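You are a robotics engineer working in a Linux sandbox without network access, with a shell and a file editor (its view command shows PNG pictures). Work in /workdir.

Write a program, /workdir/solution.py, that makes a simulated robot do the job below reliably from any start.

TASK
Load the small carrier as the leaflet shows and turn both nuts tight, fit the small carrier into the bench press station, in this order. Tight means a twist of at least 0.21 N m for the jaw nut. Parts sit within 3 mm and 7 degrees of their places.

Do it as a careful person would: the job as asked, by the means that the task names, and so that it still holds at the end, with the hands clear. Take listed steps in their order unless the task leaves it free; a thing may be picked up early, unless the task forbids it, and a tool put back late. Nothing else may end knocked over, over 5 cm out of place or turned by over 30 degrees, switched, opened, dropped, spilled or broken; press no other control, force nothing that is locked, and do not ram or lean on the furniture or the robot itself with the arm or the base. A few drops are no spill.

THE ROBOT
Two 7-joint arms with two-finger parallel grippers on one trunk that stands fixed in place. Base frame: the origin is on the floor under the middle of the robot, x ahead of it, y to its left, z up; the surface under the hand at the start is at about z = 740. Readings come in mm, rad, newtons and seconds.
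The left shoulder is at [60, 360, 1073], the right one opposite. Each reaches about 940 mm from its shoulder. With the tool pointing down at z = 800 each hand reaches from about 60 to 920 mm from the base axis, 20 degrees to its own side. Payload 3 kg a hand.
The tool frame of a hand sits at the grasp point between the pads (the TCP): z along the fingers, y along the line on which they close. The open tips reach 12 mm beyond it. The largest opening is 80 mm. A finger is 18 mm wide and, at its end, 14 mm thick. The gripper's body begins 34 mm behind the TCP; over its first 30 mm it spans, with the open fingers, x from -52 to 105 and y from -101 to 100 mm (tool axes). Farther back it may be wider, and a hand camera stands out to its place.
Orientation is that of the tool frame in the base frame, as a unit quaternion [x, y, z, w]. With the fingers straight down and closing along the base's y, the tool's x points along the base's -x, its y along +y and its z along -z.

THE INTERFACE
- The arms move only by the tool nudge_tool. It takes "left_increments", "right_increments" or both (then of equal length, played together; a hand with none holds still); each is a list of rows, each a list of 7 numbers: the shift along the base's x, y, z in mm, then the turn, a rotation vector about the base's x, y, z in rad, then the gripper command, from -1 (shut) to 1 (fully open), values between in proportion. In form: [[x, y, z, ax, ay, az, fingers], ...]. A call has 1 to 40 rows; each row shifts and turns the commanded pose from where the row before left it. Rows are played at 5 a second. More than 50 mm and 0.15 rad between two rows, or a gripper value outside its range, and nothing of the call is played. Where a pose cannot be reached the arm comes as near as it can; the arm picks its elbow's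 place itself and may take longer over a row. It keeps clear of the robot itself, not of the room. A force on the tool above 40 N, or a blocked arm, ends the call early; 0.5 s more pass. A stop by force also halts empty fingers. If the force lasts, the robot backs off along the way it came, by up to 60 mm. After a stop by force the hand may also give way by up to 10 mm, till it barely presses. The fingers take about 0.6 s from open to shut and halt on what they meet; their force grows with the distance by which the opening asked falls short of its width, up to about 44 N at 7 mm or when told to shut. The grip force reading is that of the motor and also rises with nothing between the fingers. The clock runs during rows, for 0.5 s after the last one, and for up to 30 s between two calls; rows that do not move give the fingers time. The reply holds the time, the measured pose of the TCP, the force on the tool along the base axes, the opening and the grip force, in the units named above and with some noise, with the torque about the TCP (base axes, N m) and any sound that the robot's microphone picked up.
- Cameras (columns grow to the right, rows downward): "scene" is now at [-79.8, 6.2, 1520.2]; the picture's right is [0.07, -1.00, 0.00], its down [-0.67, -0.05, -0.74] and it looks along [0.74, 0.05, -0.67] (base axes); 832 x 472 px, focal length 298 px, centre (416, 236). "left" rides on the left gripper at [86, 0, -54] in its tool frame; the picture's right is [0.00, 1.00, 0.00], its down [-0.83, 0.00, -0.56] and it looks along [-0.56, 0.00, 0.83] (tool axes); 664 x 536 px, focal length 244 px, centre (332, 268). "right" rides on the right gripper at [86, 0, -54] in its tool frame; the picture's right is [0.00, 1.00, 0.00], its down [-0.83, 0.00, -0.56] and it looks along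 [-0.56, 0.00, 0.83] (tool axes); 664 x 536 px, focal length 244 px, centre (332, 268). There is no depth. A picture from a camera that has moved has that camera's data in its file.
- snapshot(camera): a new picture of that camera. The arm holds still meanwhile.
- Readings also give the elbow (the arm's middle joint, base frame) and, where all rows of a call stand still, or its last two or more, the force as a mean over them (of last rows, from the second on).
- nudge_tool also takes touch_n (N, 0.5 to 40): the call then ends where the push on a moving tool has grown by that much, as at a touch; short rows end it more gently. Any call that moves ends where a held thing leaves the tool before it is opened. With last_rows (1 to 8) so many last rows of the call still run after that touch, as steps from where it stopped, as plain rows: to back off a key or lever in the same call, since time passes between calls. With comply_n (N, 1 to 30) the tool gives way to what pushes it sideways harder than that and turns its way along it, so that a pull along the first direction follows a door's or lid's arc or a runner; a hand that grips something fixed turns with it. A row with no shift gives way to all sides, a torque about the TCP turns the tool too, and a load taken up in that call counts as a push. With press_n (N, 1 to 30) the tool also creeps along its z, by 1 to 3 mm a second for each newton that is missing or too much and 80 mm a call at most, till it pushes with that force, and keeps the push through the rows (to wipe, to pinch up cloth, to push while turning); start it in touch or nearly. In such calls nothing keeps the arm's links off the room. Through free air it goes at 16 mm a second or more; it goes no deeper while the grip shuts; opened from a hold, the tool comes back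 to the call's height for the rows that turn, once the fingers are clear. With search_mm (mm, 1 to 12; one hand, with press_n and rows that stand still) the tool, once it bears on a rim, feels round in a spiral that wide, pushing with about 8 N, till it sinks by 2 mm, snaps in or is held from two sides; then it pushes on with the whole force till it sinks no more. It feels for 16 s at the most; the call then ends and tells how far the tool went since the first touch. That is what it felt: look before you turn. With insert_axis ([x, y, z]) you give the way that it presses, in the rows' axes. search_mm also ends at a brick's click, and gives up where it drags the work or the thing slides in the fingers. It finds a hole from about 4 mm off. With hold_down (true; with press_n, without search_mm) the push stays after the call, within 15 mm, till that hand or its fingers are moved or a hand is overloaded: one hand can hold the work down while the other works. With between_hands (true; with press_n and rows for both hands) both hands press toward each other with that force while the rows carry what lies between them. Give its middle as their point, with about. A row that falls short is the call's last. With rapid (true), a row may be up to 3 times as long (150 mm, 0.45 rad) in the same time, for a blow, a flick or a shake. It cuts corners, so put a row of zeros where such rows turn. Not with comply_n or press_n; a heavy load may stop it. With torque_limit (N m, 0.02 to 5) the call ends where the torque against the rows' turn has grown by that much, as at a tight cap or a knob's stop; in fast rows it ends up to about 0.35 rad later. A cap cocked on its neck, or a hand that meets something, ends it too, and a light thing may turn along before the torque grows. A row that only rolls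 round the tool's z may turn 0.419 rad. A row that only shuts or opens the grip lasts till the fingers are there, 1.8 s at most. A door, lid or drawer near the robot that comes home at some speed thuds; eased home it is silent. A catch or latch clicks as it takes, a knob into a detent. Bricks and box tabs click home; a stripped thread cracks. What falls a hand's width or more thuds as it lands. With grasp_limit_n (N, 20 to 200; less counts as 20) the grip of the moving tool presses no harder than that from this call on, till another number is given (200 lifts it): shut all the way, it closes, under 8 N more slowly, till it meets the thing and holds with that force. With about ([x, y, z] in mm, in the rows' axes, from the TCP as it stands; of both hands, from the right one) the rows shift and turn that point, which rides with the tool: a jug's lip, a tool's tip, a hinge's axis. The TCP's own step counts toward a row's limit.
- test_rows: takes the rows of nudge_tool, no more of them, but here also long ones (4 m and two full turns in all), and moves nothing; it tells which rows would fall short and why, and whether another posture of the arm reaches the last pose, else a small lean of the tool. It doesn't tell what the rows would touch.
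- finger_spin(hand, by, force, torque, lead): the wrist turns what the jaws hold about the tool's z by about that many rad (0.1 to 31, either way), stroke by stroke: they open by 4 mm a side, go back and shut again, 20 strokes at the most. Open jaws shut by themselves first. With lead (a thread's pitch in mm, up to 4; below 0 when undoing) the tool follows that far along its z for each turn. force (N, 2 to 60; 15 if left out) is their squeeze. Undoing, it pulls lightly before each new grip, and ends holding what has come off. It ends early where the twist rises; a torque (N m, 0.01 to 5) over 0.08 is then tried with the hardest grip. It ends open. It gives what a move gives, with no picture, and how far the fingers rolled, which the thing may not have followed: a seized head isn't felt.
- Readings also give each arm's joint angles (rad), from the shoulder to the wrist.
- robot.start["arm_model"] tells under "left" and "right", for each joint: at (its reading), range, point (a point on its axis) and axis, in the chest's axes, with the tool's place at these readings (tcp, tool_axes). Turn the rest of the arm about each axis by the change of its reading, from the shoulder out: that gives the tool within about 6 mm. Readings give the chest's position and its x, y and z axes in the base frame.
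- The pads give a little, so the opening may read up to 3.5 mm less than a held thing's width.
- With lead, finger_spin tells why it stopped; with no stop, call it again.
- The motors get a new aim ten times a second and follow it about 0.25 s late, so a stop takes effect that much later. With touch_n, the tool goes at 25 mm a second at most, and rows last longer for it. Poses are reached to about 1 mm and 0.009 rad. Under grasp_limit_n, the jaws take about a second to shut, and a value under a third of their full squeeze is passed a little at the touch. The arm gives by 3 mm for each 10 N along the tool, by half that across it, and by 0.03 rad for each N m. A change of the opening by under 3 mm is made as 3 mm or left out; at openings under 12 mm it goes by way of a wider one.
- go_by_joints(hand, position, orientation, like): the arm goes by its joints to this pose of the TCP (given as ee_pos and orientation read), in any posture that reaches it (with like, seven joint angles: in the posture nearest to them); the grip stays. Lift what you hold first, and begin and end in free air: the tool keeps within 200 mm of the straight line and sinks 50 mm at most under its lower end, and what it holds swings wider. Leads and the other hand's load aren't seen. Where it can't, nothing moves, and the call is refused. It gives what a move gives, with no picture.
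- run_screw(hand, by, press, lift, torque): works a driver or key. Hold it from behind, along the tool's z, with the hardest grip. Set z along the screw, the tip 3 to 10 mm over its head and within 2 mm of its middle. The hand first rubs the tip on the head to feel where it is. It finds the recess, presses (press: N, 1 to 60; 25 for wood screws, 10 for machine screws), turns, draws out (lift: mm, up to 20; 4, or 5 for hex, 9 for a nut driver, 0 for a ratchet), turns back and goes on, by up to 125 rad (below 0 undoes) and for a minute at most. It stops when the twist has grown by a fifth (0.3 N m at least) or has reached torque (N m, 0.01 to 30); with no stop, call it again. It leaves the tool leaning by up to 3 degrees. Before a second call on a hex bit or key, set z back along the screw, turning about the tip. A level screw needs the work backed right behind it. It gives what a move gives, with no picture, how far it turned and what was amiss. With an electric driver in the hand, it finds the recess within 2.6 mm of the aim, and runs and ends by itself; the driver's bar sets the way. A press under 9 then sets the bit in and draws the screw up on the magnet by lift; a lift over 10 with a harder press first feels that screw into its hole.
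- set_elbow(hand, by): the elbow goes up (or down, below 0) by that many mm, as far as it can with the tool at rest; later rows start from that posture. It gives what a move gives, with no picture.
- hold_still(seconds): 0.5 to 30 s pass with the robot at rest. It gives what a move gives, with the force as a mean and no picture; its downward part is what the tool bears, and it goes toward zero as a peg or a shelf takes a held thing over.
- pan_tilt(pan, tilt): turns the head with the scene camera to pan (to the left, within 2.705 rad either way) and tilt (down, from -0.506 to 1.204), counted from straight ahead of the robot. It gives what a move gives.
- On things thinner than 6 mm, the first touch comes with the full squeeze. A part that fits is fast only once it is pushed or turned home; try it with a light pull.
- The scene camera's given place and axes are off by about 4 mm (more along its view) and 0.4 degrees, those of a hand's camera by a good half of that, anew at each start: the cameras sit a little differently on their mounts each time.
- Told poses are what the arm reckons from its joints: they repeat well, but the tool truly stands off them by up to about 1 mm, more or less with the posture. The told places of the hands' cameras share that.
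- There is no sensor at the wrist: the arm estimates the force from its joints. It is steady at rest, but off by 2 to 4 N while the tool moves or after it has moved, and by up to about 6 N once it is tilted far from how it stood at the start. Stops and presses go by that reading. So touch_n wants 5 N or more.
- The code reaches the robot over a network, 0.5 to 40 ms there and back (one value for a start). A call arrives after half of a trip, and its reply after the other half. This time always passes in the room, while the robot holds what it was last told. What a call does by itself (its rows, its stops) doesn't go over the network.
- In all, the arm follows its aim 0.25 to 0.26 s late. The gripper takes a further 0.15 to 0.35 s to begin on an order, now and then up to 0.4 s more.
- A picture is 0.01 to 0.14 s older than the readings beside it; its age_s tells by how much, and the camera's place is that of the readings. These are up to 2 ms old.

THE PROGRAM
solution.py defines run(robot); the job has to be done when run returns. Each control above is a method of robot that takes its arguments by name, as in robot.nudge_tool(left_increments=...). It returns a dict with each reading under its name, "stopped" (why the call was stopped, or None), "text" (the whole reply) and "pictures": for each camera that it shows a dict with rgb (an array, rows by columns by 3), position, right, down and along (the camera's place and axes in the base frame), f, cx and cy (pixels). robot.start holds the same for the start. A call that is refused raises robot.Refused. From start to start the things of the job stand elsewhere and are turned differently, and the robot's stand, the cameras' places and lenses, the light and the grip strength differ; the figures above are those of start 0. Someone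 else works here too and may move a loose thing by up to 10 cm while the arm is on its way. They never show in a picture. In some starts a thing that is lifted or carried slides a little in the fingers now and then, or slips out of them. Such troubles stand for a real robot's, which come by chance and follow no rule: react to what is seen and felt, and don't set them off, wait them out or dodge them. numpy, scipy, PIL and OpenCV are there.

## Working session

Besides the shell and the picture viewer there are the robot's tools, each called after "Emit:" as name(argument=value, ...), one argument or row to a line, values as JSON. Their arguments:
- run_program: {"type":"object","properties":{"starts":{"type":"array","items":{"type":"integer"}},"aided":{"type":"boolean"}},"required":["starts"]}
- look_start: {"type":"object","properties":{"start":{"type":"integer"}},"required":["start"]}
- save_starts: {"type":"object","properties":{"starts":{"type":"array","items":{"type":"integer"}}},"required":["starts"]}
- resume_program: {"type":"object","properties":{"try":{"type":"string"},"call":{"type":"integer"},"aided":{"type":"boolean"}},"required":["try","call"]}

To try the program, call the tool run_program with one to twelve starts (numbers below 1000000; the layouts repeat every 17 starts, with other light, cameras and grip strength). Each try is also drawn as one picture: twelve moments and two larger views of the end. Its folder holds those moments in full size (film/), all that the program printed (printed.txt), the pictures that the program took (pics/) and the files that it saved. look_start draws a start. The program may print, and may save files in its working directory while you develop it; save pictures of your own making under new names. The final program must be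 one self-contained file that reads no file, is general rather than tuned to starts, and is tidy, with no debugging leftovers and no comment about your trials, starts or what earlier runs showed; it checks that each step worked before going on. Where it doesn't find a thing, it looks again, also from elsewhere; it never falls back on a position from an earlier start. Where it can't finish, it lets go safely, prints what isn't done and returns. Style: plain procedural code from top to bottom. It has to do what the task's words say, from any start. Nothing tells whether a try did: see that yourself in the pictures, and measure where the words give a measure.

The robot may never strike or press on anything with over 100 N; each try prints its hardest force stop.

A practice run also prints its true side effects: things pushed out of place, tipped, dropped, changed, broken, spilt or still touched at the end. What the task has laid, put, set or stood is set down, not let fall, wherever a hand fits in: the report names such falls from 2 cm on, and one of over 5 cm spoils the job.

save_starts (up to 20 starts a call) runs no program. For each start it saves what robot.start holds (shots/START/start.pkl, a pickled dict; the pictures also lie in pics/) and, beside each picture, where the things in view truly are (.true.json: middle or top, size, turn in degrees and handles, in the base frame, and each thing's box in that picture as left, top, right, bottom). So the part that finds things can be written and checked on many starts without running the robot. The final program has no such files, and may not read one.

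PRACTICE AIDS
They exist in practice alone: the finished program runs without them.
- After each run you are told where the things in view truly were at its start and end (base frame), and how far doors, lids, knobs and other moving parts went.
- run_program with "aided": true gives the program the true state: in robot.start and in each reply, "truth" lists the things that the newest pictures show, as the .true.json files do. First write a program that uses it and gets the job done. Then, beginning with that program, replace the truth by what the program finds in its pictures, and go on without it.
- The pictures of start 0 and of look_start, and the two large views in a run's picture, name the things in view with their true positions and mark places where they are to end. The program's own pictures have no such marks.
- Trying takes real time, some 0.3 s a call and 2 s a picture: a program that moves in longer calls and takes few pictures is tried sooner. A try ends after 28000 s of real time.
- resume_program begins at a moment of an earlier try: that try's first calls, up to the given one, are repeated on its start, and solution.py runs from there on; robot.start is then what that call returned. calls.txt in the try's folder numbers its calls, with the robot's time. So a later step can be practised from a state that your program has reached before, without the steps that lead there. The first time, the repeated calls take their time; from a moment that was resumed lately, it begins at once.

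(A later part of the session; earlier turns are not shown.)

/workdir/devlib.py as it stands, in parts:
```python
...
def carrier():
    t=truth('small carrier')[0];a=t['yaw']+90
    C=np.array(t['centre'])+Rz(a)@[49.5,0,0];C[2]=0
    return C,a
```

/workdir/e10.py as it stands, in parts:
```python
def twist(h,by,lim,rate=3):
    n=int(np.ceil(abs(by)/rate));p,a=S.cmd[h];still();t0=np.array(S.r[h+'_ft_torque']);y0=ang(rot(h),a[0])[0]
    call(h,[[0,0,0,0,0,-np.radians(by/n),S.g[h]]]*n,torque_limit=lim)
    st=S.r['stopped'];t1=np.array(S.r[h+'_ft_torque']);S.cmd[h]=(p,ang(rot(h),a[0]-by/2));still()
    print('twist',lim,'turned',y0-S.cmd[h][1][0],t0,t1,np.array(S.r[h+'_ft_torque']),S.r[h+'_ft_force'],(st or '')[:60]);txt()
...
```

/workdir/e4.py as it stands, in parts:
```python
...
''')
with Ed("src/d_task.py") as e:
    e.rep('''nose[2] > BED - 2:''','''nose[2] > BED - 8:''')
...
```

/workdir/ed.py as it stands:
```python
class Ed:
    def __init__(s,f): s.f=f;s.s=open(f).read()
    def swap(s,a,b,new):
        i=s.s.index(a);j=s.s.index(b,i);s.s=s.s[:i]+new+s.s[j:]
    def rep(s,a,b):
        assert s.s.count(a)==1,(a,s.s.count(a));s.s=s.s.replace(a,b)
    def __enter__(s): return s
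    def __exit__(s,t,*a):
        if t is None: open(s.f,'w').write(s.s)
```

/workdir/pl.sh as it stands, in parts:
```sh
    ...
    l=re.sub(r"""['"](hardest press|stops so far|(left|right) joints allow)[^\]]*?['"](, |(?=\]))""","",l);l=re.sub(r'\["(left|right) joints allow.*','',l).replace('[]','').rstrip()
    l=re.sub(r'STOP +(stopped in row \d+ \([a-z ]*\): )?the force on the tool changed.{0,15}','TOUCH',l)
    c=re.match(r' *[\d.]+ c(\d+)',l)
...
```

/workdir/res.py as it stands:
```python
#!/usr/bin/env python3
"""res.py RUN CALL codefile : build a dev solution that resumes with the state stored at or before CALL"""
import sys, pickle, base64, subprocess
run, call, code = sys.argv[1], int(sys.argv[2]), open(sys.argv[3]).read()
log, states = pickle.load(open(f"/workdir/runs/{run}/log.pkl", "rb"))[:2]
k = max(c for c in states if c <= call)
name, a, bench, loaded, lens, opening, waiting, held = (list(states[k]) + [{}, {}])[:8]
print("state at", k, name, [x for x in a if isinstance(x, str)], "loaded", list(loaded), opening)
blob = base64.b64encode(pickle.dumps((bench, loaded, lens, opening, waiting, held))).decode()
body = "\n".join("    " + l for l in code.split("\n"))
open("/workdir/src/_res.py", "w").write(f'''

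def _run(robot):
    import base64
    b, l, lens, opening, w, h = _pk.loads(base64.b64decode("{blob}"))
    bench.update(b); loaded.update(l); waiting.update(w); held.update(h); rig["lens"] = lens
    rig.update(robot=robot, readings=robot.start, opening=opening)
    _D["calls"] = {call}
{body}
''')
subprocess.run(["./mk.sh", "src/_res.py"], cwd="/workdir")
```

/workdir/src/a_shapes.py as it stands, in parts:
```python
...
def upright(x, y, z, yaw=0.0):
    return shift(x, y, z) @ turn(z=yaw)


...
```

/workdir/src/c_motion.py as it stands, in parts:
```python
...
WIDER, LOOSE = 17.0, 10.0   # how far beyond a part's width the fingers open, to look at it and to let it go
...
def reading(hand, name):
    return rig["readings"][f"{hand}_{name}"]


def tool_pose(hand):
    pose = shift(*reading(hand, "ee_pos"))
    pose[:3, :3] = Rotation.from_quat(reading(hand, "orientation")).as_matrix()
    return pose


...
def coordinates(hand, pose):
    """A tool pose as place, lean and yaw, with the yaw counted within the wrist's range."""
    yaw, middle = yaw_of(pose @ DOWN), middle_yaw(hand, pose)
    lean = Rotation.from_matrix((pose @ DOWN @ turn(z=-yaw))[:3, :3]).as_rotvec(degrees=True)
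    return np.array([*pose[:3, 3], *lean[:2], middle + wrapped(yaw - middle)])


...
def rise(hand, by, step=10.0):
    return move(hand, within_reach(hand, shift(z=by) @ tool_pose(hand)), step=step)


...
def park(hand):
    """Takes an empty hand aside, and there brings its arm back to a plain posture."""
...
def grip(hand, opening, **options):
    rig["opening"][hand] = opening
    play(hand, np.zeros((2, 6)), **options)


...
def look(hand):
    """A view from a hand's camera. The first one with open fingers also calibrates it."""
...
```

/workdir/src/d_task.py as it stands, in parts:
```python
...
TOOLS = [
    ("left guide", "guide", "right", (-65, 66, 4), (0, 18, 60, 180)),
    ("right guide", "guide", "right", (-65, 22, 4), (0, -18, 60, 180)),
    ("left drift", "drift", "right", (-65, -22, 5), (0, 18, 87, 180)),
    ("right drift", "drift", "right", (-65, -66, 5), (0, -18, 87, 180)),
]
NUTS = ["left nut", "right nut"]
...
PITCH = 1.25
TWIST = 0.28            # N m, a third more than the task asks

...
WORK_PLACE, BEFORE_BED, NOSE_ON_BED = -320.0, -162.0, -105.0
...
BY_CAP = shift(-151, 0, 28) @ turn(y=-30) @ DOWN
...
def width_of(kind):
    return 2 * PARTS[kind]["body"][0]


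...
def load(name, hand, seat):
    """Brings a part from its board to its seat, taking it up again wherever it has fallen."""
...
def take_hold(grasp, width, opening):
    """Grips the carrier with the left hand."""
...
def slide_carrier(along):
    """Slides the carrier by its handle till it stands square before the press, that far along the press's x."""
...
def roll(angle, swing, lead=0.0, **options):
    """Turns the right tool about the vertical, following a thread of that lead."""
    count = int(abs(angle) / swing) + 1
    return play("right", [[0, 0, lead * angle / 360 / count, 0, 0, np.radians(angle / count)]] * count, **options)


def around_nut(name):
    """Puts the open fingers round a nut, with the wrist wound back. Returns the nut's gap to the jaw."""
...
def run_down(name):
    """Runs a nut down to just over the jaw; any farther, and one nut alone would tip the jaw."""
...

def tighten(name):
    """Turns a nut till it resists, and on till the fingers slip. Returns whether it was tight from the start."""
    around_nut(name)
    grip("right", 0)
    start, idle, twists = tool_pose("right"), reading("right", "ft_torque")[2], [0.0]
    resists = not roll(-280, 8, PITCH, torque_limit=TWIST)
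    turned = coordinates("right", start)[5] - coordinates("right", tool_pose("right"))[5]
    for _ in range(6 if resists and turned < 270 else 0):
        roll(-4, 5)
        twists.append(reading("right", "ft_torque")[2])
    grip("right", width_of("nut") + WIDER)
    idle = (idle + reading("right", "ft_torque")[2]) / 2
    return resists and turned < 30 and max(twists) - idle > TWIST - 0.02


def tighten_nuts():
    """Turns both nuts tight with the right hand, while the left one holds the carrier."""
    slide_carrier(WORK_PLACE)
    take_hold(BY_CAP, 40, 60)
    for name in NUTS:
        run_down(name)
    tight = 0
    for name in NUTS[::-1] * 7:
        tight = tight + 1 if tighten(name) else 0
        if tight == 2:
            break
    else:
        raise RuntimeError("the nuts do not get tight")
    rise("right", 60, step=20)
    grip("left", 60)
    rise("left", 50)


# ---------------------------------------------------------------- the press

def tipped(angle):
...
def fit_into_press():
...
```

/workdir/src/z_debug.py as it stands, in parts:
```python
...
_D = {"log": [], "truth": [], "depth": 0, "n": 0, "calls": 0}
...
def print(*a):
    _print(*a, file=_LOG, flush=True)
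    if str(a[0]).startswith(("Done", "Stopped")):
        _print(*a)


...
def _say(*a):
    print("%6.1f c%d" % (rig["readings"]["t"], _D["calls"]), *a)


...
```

```bash
cd /workdir && cat > t5.py <<'EOF'
def nutyaw():
    look("right"); return [(t["yaw"]) for t in sorted([t for t in _D["truth"] if t["name"]=="jaw nut"],key=lambda t:t["centre"][1])]
def yaw(): return coordinates("right",tool_pose("right"))[5]
def trial(lim,ang=60,swing=8):
    y=yaw(); ok=roll(-ang,swing,PITCH,**({"torque_limit":lim} if lim else {}))
    return "%s%.0f"%("" if ok else "S",y-yaw())
for lim,ang,swing,n in ((0.17,200,4,2),(0.2,60,3,1),(0,120,4,2),(0,240,12,2),(0,280,23,4)):
    for k in range(n):
        for name in ("right nut","left nut"):
            around_nut(name)
            grip("right",0)
            r=trial(lim,ang,swing)
            grip("right",47)
            _say("!!",name,lim,ang,swing,r,nutyaw())
EOF
./res.py 038_start65 333 t5.py
```

```text
1746 solution.py
state at 333 tighten ['right nut'] loaded ['left dowel', 'right dowel', 'nylon pad', 'far side plate', 'near side plate', 'finned head', 'clamp jaw', 'left nut', 'right nut'] {'left': 0, 'right': 47.0}
```

Emit:
resume_program(
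  try="038_start65",
  call=333,
  aided=true,
)

```text
start 65: the program ran to its end; ended at 940 s after 263 calls; force stops 0; side effects: sc carrier is still touched; picture: runs/042_start65/film.png
truly, at the start (base frame, mm): small carrier middle [665.0, 57.0, 789.0], turned -98.0 degrees; carrier dowel middle [612.0, 431.0, 757.0], turned -83.0 degrees; side plate middle [674.0, 413.0, 767.0], turned -83.0 degrees; carrier dowel middle [617.0, 386.0, 757.0], turned -83.0 degrees; side plate middle [686.0, 313.0, 767.0], turned -83.0 degrees; nylon pad middle [791.0, 313.0, 758.0], turned -83.0 degrees; finned head middle [777.0, 437.0, 781.0], turned -83.0 degrees; clamp jaw middle [856.0, -164.0, 763.0], turned -75.0 degrees; short guide middle [716.0, -134.0, 764.0], turned -75.0 degrees; guide drift middle [739.0, -219.0, 761.0], turned -75.0 degrees; short guide middle [727.0, -176.0, 764.0], turned -75.0 degrees; guide drift middle [751.0, -261.0, 761.0], turned -75.0 degrees; jaw nut middle [781.0, -143.0, 765.0], turned -75.0 degrees; jaw nut middle [802.0, -220.0, 765.0], turned -75.0 degrees; bench press station top [910.0, 90.0, 770.0], turned -90.0 degrees; jaw board middle [796.0, -180.0, 752.0], turned -75.0 degrees
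truly, at the end (base frame, mm): small carrier middle [591.0, 90.0, 789.0], turned -91.0 degrees; side plate middle [596.0, 91.0, 766.0], turned -91.0 degrees; nylon pad middle [641.0, 90.0, 756.0], turned -91.0 degrees; finned head middle [640.0, 89.0, 787.0], turned -91.0 degrees; clamp jaw middle [640.0, 89.0, 819.0], turned -91.0 degrees; short guide middle [716.0, -134.0, 764.0], turned -75.0 degrees; guide drift middle [739.0, -219.0, 761.0], turned -75.0 degrees; short guide middle [727.0, -176.0, 764.0], turned -75.0 degrees; guide drift middle [751.0, -261.0, 761.0], turned -75.0 degrees; jaw nut middle [639.0, 23.0, 831.0], turned -152.0 degrees; jaw nut middle [642.0, 155.0, 831.0], turned -153.0 degrees; head board middle [725.0, 368.0, 747.0], turned -83.0 degrees; jaw board middle [796.0, -180.0, 752.0], turned -75.0 degrees
```

```bash
cd /workdir && grep '!!' runs/042_start65/log.txt | cut -c1-200; grep -m1 "== tighten right" runs/038_start63/log.txt; cat > t7.py <<'EOF'
def nutyaw():
    look("right"); return [(t["yaw"]) for t in sorted([t for t in _D["truth"] if t["name"]=="jaw nut"],key=lambda t:t["centre"][1])]
def yaw(): return coordinates("right",tool_pose("right"))[5]
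def trial(lim,ang=60,swing=8):
    y=yaw(); ok=roll(-ang,swing,PITCH,**({"torque_limit":lim} if lim else {}))
    return "%s%.0f"%("" if ok else "S",y-yaw())
for lim,ang,swing,n in ((0.13,200,2,2),(0.17,30,1,2),(0.21,30,1,2),(0.26,30,1,2),(0.32,30,1,2),(0.4,30,1,2),(0,120,4,1),(0,280,23,2)):
    for k in range(n):
        for name in ("right nut","left nut"):
            around_nut(name)
            grip("right",0)
            r=trial(lim,ang,swing)
            grip("right",47)
            _say("!!",name,lim,ang,swing,r,nutyaw())
EOF
C=$(grep -m1 "== tighten right" runs/038_start63/log.txt | awk '{print $2}' | tr -d c); echo $C; ./res.py 038_start63 $C t7.py
```

```text
 526.6 c341 !! right nut 0.17 200 4 S40 [-68.0, -29.0]
 548.0 c354 !! left nut 0.17 200 4 S106 [-68.0, -124.0]
 564.8 c366 !! right nut 0.17 200 4 S32 [-90.0, -124.0]
 579.1 c378 !! left nut 0.17 200 4 S17 [-90.0, -125.0]
 591.5 c390 !! right nut 0.2 60 3 S9 [-96.0, -125.0]
 605.5 c402 !! left nut 0.2 60 3 S17 [-96.0, -125.0]
 624.4 c414 !! right nut 0 120 4 120 [-137.0, -125.0]
 645.0 c426 !! left nut 0 120 4 120 [-137.0, -136.0]
 666.2 c438 !! right nut 0 120 4 120 [-138.0, -136.0]
 686.9 c450 !! left nut 0 120 4 120 [-138.0, -137.0]
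 705.8 c463 !! right nut 0 240 12 240 [-140.0, -137.0]
 727.9 c475 !! left nut 0 240 12 240 [-140.0, -138.0]
 749.5 c487 !! right nut 0 240 12 240 [-141.0, -138.0]
 771.0 c499 !! left nut 0 240 12 240 [-141.0, -139.0]
 790.8 c511 !! right nut 0 280 23 280 [-145.0, -139.0]
 811.9 c523 !! left nut 0 280 23 280 [-145.0, -145.0]
 832.9 c535 !! right nut 0 280 23 280 [-149.0, -145.0]
 854.9 c548 !! left nut 0 280 23 280 [-149.0, -148.0]
 875.5 c560 !! right nut 0 280 23 279 [-150.0, -148.0]
 896.9 c572 !! left nut 0 280 23 280 [-150.0, -150.0]
 918.1 c584 !! right nut 0 280 23 280 [-152.0, -150.0]
 939.7 c596 !! left nut 0 280 23 280 [-152.0, -153.0]
 469.3 c321 == tighten right nut
321
1746 solution.py
state at 321 tighten ['right nut'] loaded ['left dowel', 'right dowel', 'nylon pad', 'far side plate', 'near side plate', 'finned head', 'clamp jaw', 'left nut', 'right nut'] {'left': 0, 'right': 47.0}
```

Emit:
resume_program(
  try="038_start63",
  call=321,
  aided=true,
)

```text
start 63: the program ran to its end; ended at 963 s after 366 calls; force stops 0; side effects: sc carrier is still touched; picture: runs/043_start63/film.png
truly, at the start (base frame, mm): small carrier middle [671.0, 99.0, 789.0], turned -103.0 degrees; carrier dowel middle [620.0, 417.0, 757.0], turned -81.0 degrees; side plate middle [684.0, 402.0, 767.0], turned -81.0 degrees; carrier dowel middle [627.0, 373.0, 757.0], turned -81.0 degrees; side plate middle [698.0, 303.0, 767.0], turned -81.0 degrees; nylon pad middle [804.0, 307.0, 758.0], turned -81.0 degrees; finned head middle [786.0, 429.0, 781.0], turned -81.0 degrees; clamp jaw middle [746.0, -119.0, 763.0], turned -83.0 degrees; short guide middle [612.0, -69.0, 764.0], turned -83.0 degrees; guide drift middle [623.0, -156.0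, 761.0], turned -83.0 degrees; short guide middle [617.0, -112.0, 764.0], turned -83.0 degrees; guide drift middle [628.0, -200.0, 761.0], turned -83.0 degrees; jaw nut middle [675.0, -87.0, 765.0], turned -83.0 degrees; jaw nut middle [684.0, -167.0, 765.0], turned -83.0 degrees; bench press station top [910.0, 90.0, 770.0], turned -90.0 degrees; jaw board middle [685.0, -126.0, 752.0], turned -83.0 degrees
truly, at the end (base frame, mm): small carrier middle [588.0, 83.0, 789.0], turned -92.0 degrees; carrier dowel middle [635.0, 49.0, 756.0], turned -82.0 degrees; side plate middle [594.0, 82.0, 766.0], turned -92.0 degrees; carrier dowel middle [638.0, 113.0, 756.0], turned -92.0 degrees; side plate middle [681.0, 80.0, 766.0], turned -92.0 degrees; nylon pad middle [637.0, 81.0, 756.0], turned -92.0 degrees; finned head middle [636.0, 81.0, 787.0], turned -93.0 degrees; clamp jaw middle [637.0, 82.0, 819.0], turned -92.0 degrees; short guide middle [612.0, -69.0, 764.0], turned -83.0 degrees; guide drift middle [623.0, -156.0, 761.0], turned -83.0 degrees; short guide middle [617.0, -112.0, 764.0], turned -83.0 degrees; guide drift middle [628.0, -200.0, 761.0], turned -83.0 degrees; jaw nut middle [635.0, 15.0, 831.0], turned -162.0 degrees; jaw nut middle [639.0, 147.0, 831.0], turned -167.0 degrees; bench press station top [910.0, 90.0, 770.0], turned -90.0 degrees; head board middle [736.0, 359.0, 747.0], turned -81.0 degrees
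```

```bash
cd /workdir && grep '!!' runs/043_start63/log.txt | cut -c1-200; grep -i "crack\|strip" runs/043_start63/log.txt | head -3
```

```text
 477.4 c329 !! right nut 0.13 200 2 S3 [-30.0, -29.0]
 498.5 c342 !! left nut 0.13 200 2 S77 [-30.0, -105.0]
 512.2 c354 !! right nut 0.13 200 2 S4 [-34.0, -105.0]
 524.8 c366 !! left nut 0.13 200 2 S4 [-34.0, -109.0]
 545.6 c379 !! right nut 0.17 30 1 30 [-64.0, -109.0]
 559.6 c391 !! left nut 0.17 30 1 S4 [-64.0, -113.0]
 580.0 c403 !! right nut 0.17 30 1 S26 [-85.0, -113.0]
 594.3 c416 !! left nut 0.17 30 1 S2 [-85.0, -112.0]
 607.9 c429 !! right nut 0.21 30 1 S2 [-87.0, -112.0]
 621.2 c441 !! left nut 0.21 30 1 S4 [-87.0, -113.0]
 635.0 c454 !! right nut 0.21 30 1 S1 [-88.0, -113.0]
 651.5 c466 !! left nut 0.21 30 1 S13 [-88.0, -121.0]
 664.5 c478 !! right nut 0.26 30 1 S2 [-90.0, -121.0]
 678.2 c491 !! left nut 0.26 30 1 S1 [-90.0, -121.0]
 697.8 c503 !! right nut 0.26 30 1 30 [-117.0, -121.0]
 711.4 c516 !! left nut 0.26 30 1 S1 [-117.0, -121.0]
 724.8 c529 !! right nut 0.32 30 1 S2 [-118.0, -121.0]
 746.7 c541 !! left nut 0.32 30 1 S25 [-118.0, -132.0]
 761.8 c554 !! right nut 0.32 30 1 S6 [-122.0, -132.0]
 776.5 c566 !! left nut 0.32 30 1 S1 [-122.0, -134.0]
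 793.2 c578 !! right nut 0.4 30 1 S12 [-128.0, -134.0]
 809.7 c590 !! left nut 0.4 30 1 S10 [-128.0, -144.0]
 827.2 c602 !! right nut 0.4 30 1 S12 [-128.0, -144.0]
 841.9 c614 !! left nut 0.4 30 1 S7 [-128.0, -144.0]
 859.9 c626 !! right nut 0 120 4 120 [-157.0, -144.0]
 880.8 c638 !! left nut 0 120 4 119 [-157.0, -157.0]
 897.8 c650 !! right nut 0 280 23 280 [-161.0, -157.0]
 919.5 c663 !! left nut 0 280 23 280 [-162.0, -166.0]
 941.4 c675 !! right nut 0 280 23 280 [-162.0, -166.0]
 962.8 c687 !! left nut 0 280 23 280 [-162.0, -167.0]
```

```bash
cd /workdir && cat > e5.py <<'EOF'
from ed import Ed
with Ed("src/d_task.py") as e:
    e.swap('def tighten(name):','# ---------------------------------------------------------------- the press','''def tighten(name):
    """Gives a nut a brisk stroke, which ends at twice the needed twist or with the fingers slipping round it.

    Returns whether the nut withstood the needed twist before that.
    """
    around_nut(name)
    grip("right", 0)
    firm = not roll(-30, 6, torque_limit=TWIST)
    roll(-255, 23, PITCH, torque_limit=2 * TWIST)
    grip("right", width_of("nut") + WIDER)
    return firm


def tighten_nuts():
    """Tightens the nuts by turns with the right hand, while the left one holds the carrier.

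    The sense of twist is coarse, so each nut has to prove firm four times.
    """
    slide_carrier(WORK_PLACE)
    take_hold(BY_CAP, 40, 60)
    for name in NUTS:
        run_down(name)
    proofs = dict.fromkeys(NUTS, 0)
    for name in NUTS[::-1] * 14:
        proofs[name] += tighten(name)
        if min(proofs.values()) >= 4:
            break
    else:
        raise RuntimeError("the nuts do not get tight")
    rise("right", 60, step=20)
    grip("left", 60)
    rise("left", 50)


''')
    e.rep('''TWIST = 0.28            # N m, a third more than the task asks''','''TWIST = 0.22            # N m''')
EOF
python e5.py; cat > t7.py <<'EOF'
def nutyaw():
    look("right"); return [(t["yaw"]) for t in sorted([t for t in _D["truth"] if t["name"]=="jaw nut"],key=lambda t:t["centre"][1])]
proofs = dict.fromkeys(NUTS, 0)
for name in NUTS[::-1] * 14:
    r=tighten(name)
    proofs[name] += r
    _say("!!",name,r,nutyaw())
    if min(proofs.values()) >= 4:
        break
rise("right", 60, step=20)
grip("left", 60)
rise("left", 50)
EOF
./res.py 038_start63 321 t7.py
```

```text
1745 solution.py
state at 321 tighten ['right nut'] loaded ['left dowel', 'right dowel', 'nylon pad', 'far side plate', 'near side plate', 'finned head', 'clamp jaw', 'left nut', 'right nut'] {'left': 0, 'right': 47.0}
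```

Emit:
resume_program(
  try="038_start63",
  call=321,
  aided=true,
)

```text
start 63: the program ran to its end; ended at 616 s after 130 calls; force stops 0; side effects: none; picture: runs/044_start63/film.png
truly, at the start (base frame, mm): small carrier middle [671.0, 99.0, 789.0], turned -103.0 degrees; carrier dowel middle [620.0, 417.0, 757.0], turned -81.0 degrees; side plate middle [684.0, 402.0, 767.0], turned -81.0 degrees; carrier dowel middle [627.0, 373.0, 757.0], turned -81.0 degrees; side plate middle [698.0, 303.0, 767.0], turned -81.0 degrees; nylon pad middle [804.0, 307.0, 758.0], turned -81.0 degrees; finned head middle [786.0, 429.0, 781.0], turned -81.0 degrees; clamp jaw middle [746.0, -119.0, 763.0], turned -83.0 degrees; short guide middle [612.0, -69.0, 764.0], turned -83.0 degrees; guide drift middle [623.0, -156.0, 761.0], turned -83.0 degrees; short guide middle [617.0, -112.0, 764.0], turned -83.0 degrees; guide drift middle [628.0, -200.0, 761.0], turned -83.0 degrees; jaw nut middle [675.0, -87.0, 765.0], turned -83.0 degrees; jaw nut middle [684.0, -167.0, 765.0], turned -83.0 degrees; bench press station top [910.0, 90.0, 770.0], turned -90.0 degrees; jaw board middle [685.0, -126.0, 752.0], turned -83.0 degrees
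truly, at the end (base frame, mm): small carrier middle [589.0, 85.0, 789.0], turned -90.0 degrees; side plate middle [683.0, 85.0, 766.0], turned -90.0 degrees; finned head middle [638.0, 84.0, 787.0], turned -91.0 degrees; clamp jaw middle [639.0, 85.0, 819.0], turned -90.0 degrees; short guide middle [612.0, -69.0, 764.0], turned -83.0 degrees; guide drift middle [623.0, -156.0, 761.0], turned -83.0 degrees; short guide middle [617.0, -112.0, 764.0], turned -83.0 degrees; guide drift middle [628.0, -200.0, 761.0], turned -83.0 degrees; jaw nut middle [639.0, 19.0, 831.0], turned -155.0 degrees; jaw nut middle [639.0, 151.0, 831.0], turned -164.0 degrees; head board middle [736.0, 359.0, 747.0], turned -81.0 degrees; jaw board middle [685.0, -126.0, 752.0], turned -83.0 degrees
```

```bash
cd /workdir && grep '!!\|torque_limit' runs/044_start63/log.txt | cut -c1-150; C=$(grep -m1 "== tighten right" runs/038_start67/log.txt | awk '{print $2}' | tr -d c); echo $C; cat >> t7.py <<'EOF'
for name, _, hand, _, seat in TOOLS:
    load(name, hand, upright(*seat))
fit_into_press()
park("left")
print("Done")
EOF
./res.py 038_start67 $C t7.py
```

```text
 475.2 c326    r tighten {'torque_limit': 0.22} [640.   19.  839.5] F [0.1, -1.7, -0.4] Tz -0.08 w 28.3 41.7  
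 477.2 c327    r tighten {'torque_limit': 0.44} [639.9  19.3 839.4] F [1.2, -0.8, -0.3] Tz -0.11 w 28.3 41.6 STOP  the torque grew by the amount asked
 479.6 c330 !! right nut False [-158.0, -29.0]
 494.1 c339    r tighten {'torque_limit': 0.22} [640.8 151.3 840. ] F [1.2, -1.2, -0.5] Tz 0.04 w 28.8 41.9  
 496.2 c340    r tighten {'torque_limit': 0.44} [640.8 150.6 839.8] F [-2.6, -1.4, 1.0] Tz -0.21 w 28.3 41.8 STOP  the torque grew by the amount asked
 498.4 c343 !! left nut False [-158.0, -139.0]
 510.7 c352    r tighten {'torque_limit': 0.22} [640.   19.1 839.7] F [0.5, 1.3, 0.7] Tz -0.19 w 28.3 42.1 STOP  the torque grew by the amount asked; 
 511.5 c353    r tighten {'torque_limit': 0.44} [640.1  19.  839.6] F [0.5, -3.0, 0.1] Tz -0.06 w 28.5 41.7 STOP  the torque grew by the amount asked;
 513.9 c356 !! right nut True [-161.0, -139.0]
 524.0 c365    r tighten {'torque_limit': 0.22} [640.3 150.9 839.5] F [-0.2, -0.7, -0.3] Tz -0.21 w 28.3 41.7 STOP  the torque grew by the amount aske
 524.9 c366    r tighten {'torque_limit': 0.44} [640.2 150.9 839.5] F [1.0, -1.2, -0.7] Tz -0.33 w 28.3 42.2 STOP  the torque grew by the amount asked
 527.1 c369 !! left nut True [-161.0, -153.0]
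 538.2 c378    r tighten {'torque_limit': 0.22} [640.2  19.  839.7] F [-1.2, -0.7, 1.6] Tz -0.23 w 28.3 42.1 STOP  the torque grew by the amount asked
 539.0 c379    r tighten {'torque_limit': 0.44} [640.4  19.1 839.6] F [0.3, 0.1, -1.6] Tz -0.11 w 28.5 42.1 STOP  the torque grew by the amount asked;
 541.6 c382 !! right nut True [-143.0, -153.0]
 553.6 c392    r tighten {'torque_limit': 0.22} [640.4 150.9 839.8] F [-0.3, 1.2, -2.7] Tz -0.41 w 28.3 42.2 STOP  the torque grew by the amount asked
 554.4 c393    r tighten {'torque_limit': 0.44} [640.5 150.7 839.9] F [-0.8, 0.1, -0.9] Tz -0.09 w 28.3 42.2 STOP  the torque grew by the amount asked
 556.8 c396 !! left nut True [-143.0, -159.0]
 567.0 c405    r tighten {'torque_limit': 0.22} [639.2  18.1 839.2] F [1.2, 1.1, 0.4] Tz -0.18 w 28.3 42.4 STOP  the torque grew by the amount asked; 
 567.9 c406    r tighten {'torque_limit': 0.44} [639.3  18.1 839.4] F [0.3, 2.0, -0.1] Tz -0.01 w 28.3 41.9 STOP  the torque grew by the amount asked;
 570.2 c409 !! right nut True [-155.0, -159.0]
 580.2 c418    r tighten {'torque_limit': 0.22} [640.5 150.6 839.6] F [-0.1, 1.1, -1.5] Tz -0.1 w 29.0 42.8 STOP  the torque grew by the amount asked;
 581.2 c419    r tighten {'torque_limit': 0.44} [640.3 150.4 839.6] F [-1.5, -0.9, 0.1] Tz -0.07 w 28.8 42.2 STOP  the torque grew by the amount asked
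 583.6 c422 !! left nut True [-155.0, -163.0]
 594.4 c431    r tighten {'torque_limit': 0.22} [639.   18.  839.5] F [1.2, -2.4, -1.2] Tz -0.09 w 28.3 41.5 STOP  the torque grew by the amount asked
 595.2 c432    r tighten {'torque_limit': 0.44} [639.1  18.1 839.4] F [-0.1, -0.7, 1.5] Tz 0.11 w 28.5 42.2 STOP  the torque grew by the amount asked;
 597.3 c435 !! right nut True [-155.0, -163.0]
 607.6 c444    r tighten {'torque_limit': 0.22} [640.1 150.5 839.6] F [-0.5, -0.9, -0.4] Tz 0.12 w 28.5 42.2 STOP  the torque grew by the amount asked
 609.3 c445    r tighten {'torque_limit': 0.44} [639.8 150.1 839.5] F [-2.4, -1.7, -0.2] Tz 0.12 w 28.5 42.1 STOP  the torque grew by the amount asked
 611.6 c448 !! left nut True [-155.0, -164.0]
323
1750 solution.py
state at 323 tighten ['right nut'] loaded ['left dowel', 'right dowel', 'nylon pad', 'far side plate', 'near side plate', 'finned head', 'clamp jaw', 'left nut', 'right nut'] {'left': 0, 'right': 47.0}
```

```bash
cd /workdir && cat > e6.py <<'EOF'
from ed import Ed
with Ed("src/d_task.py") as e:
    e.swap('def tighten(name):','def tighten_nuts():','''def tighten(name):
    """Turns a nut till the fingers slip round it. Returns whether it withstood the needed twist before that.

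    A weak grip has to turn briskly to pass on enough twist.
    """
    around_nut(name)
    grip("right", 0)
    firm = not roll(-30, 6, torque_limit=TWIST)
    roll(-250, 23 if reading("right", "gripper_force") < 33 else 12, PITCH)
    grip("right", width_of("nut") + WIDER)
    return firm


''')
EOF
python e6.py; ./res.py 038_start67 323 t7.py
```

```text
1750 solution.py
state at 323 tighten ['right nut'] loaded ['left dowel', 'right dowel', 'nylon pad', 'far side plate', 'near side plate', 'finned head', 'clamp jaw', 'left nut', 'right nut'] {'left': 0, 'right': 47.0}
```

Emit:
resume_program(
  try="038_start67",
  call=323,
  aided=true,
)

```text
start 67: the program ran to its end; ended at 1016 s after 310 calls; force stops 0; side effects: none; picture: runs/045_start67/film.png
truly, at the start (base frame, mm): small carrier middle [724.0, 79.0, 789.0], turned -106.0 degrees; carrier dowel middle [668.0, 429.0, 757.0], turned -87.0 degrees; side plate middle [729.0, 407.0, 767.0], turned -87.0 degrees; carrier dowel middle [670.0, 384.0, 757.0], turned -87.0 degrees; side plate middle [733.0, 307.0, 767.0], turned -87.0 degrees; nylon pad middle [839.0, 300.0, 758.0], turned -87.0 degrees; finned head middle [833.0, 424.0, 781.0], turned -87.0 degrees; clamp jaw middle [851.0, -208.0, 763.0], turned -92.0 degrees; short guide middle [727.0, -136.0, 764.0], turned -92.0 degrees; guide drift middle [723.0, -224.0, 761.0], turned -92.0 degrees; short guide middle [725.0, -180.0, 764.0], turned -92.0 degrees; guide drift middle [721.0, -268.0, 761.0], turned -92.0 degrees; jaw nut middle [786.0, -165.0, 765.0], turned -92.0 degrees; jaw nut middle [782.0, -245.0, 765.0], turned -92.0 degrees; bench press station top [910.0, 90.0, 770.0], turned -90.0 degrees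; jaw board middle [789.0, -205.0, 752.0], turned -92.0 degrees
truly, at the end (base frame, mm): small carrier middle [910.0, 91.0, 819.0], turned -90.0 degrees; side plate middle [916.0, 91.0, 796.0], turned -90.0 degrees; finned head middle [960.0, 91.0, 817.0], turned -89.0 degrees; clamp jaw middle [960.0, 92.0, 849.0], turned -90.0 degrees; short guide middle [960.0, 109.0, 850.0], turned -90.0 degrees; guide drift middle [959.0, 109.0, 873.0], turned -90.0 degrees; short guide middle [960.0, 73.0, 850.0], turned -89.0 degrees; guide drift middle [960.0, 73.0, 873.0], turned -90.0 degrees; jaw nut middle [960.0, 25.0, 861.0], turned 163.0 degrees; jaw nut middle [959.0, 157.0, 861.0], turned -89.0 degrees; bench press station top [910.0, 90.0, 770.0], turned -90.0 degrees; head board middle [776.0, 359.0, 747.0], turned -87.0 degrees; jaw board middle [789.0, -205.0, 752.0], turned -92.0 degrees
Done
```

```bash
cd /workdir && grep '!!' runs/045_start67/log.txt | cut -c1-150; sed -n '/== nose_onto_bed/,$p' runs/045_start67/log.txt | sed -e 's/stopped in row/STOP row/; s/the force on the tool changed.*//' | cut -c1-400
```

```text
 499.5 c332 !! right nut False [166.0, -89.0]
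 523.1 c346 !! left nut False [166.0, 1.0]
 547.0 c360 !! right nut False [164.0, 1.0]
 570.6 c374 !! left nut False [164.0, -91.0]
 593.9 c387 !! right nut True [163.0, -91.0]
 616.8 c400 !! left nut True [163.0, -91.0]
 638.0 c413 !! right nut True [162.0, -91.0]
 659.5 c426 !! left nut True [162.0, -91.0]
 682.0 c439 !! right nut True [162.0, -92.0]
 704.4 c452 !! left nut True [162.0, -92.0]
 726.3 c465 !! right nut False [162.0, -92.0]
 749.4 c478 !! left nut True [162.0, -92.0]
 770.7 c491 !! right nut True [161.0, -92.0]
 926.1 c595 == nose_onto_bed
 938.3 c598    l nose_onto_bed {'touch_n': 8} [800.4 160.6 819.5] F [0.1, 0.2, 1.9] Tz 0.22 w 55.9 0.1  
 944.7 c601    r nose_onto_bed {'touch_n': 8} [798.3  22.1 819.2] F [2.5, 0.0, 0.0] Tz 0.41 w 55.9 0.2  
 946.0 c602    l nose_onto_bed {} [800.6 160.5 819.7] F [0.0, 0.0, 1.9] Tz 0.06 w 35.9 20.0  
 947.9 c603    r nose_onto_bed {} [798.7  21.8 819.4] F [1.3, 0.6, -0.2] Tz 0.25 w 35.9 19.9  
 950.8 c604    both l [777.  160.3 851.1] F [-1.4, 0.3, -7.6] T [0.15, 0.07, 0.09] w 35.9 19.7  
 950.8 c604    both r [777.2  21.6 850.4] F [4.6, -2.1, -8.7] T [-0.05, 0.15, 0.06] w 35.9 20.5  
 953.7 c605    both l [832.6 158.7 855.3] F [-2.7, -1.4, -8.9] T [0.21, -0.18, 0.15] w 35.9 20.4  
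 953.7 c605    both r [832.4  20.2 854.9] F [4.9, -0.1, -5.9] T [-0.17, -0.02, 0.08] w 35.9 20.3  
 957.4 c606    both l [841.9 159.5 846. ] F [-1.8, -1.2, -8.5] T [0.04, -0.05, 0.11] w 35.9 19.7 STOP row 12 (right hand): 
 957.4 c606    both r [841.1  20.4 844.6] F [3.7, 1.5, -8.1] T [-0.07, 0.31, 0.14] w 35.9 19.7 STOP row 12 (right hand): 
 958.6 c607    l let_go {'touch_n': 6} [841.9 160.  844.6] F [-0.4, -0.9, -7.4] Tz 0.13 w 35.9 19.7 STOP  
 959.9 c608    l let_go {} [841.9 160.2 844.6] F [0.0, -0.3, 1.2] Tz 0.16 w 45.9 0.0  
 962.5 c610    r let_go {'touch_n': 6} [840.8  20.6 844.4] F [3.0, -0.8, -8.2] Tz 0.24 w 35.9 20.4 STOP  
 963.6 c611    r let_go {} [840.9  21.7 844.5] F [1.2, 1.4, 1.1] Tz 0.23 w 45.9 0.1  
 971.9 c614   by joints right [-0.3 -0.3  0.3  2.6  0.1  0.9 -0.1] [-0.  -0.3  0.   2.6  0.   0.9 -0. ] 
 971.9 c614 == see_at_press
 977.2 c617   #617 see_at_press stack (854.4 90.4 763.0 y-0.1 t9.7) share 0.77 | true-est [-0.4 -0.4] z [738.0, 870.0] yaw 0.0 tilt 10
 977.2 c617   #617 see_at_press press (960.7 90.9 738.9 y0.0 t0.0) share 0.79 
 977.2 c617 == push_home
 987.7 c620    l push_home {'touch_n': 8} [744.6  91.2 769.5] F [-1.1, -1.0, -0.3] Tz 0.03 w 51.8 0.1  
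 989.1 c621    l push_home {} [744.4  90.9 769.5] F [-0.9, -1.5, -1.1] Tz -0.13 w 28.1 20.1  
 996.9 c623    l push_home {'touch_n': 17} [855.2  91.3 797.5] F [1.9, -1.8, -7.4] Tz -0.1 w 28.1 19.9 STOP  
1001.9 c627    l push_home {} [852.4  90.8 795.7] F [-0.3, -1.2, 0.2] Tz 0.09 w 52.2 0.0  
1003.7 c628 == see_at_press
1006.4 c631   #631 see_at_press stack (959.8 91.9 768.7 y0.9 t0.3) share 0.77 | true-est [-0.4  0.1] z [770.0, 868.0] yaw 0.0 tilt 0
1006.4 c631   #631 see_at_press press (961.0 90.6 738.2 y0.0 t0.0) share 0.97 
1016.0 c633   by joints left [-0.4 -0.3  0.4  2.6  0.2  0.8 -0.1] [-0.  -0.3  0.   2.6  0.   0.8 -0. ] 
Done
1016.0 c633 RETURNED
```

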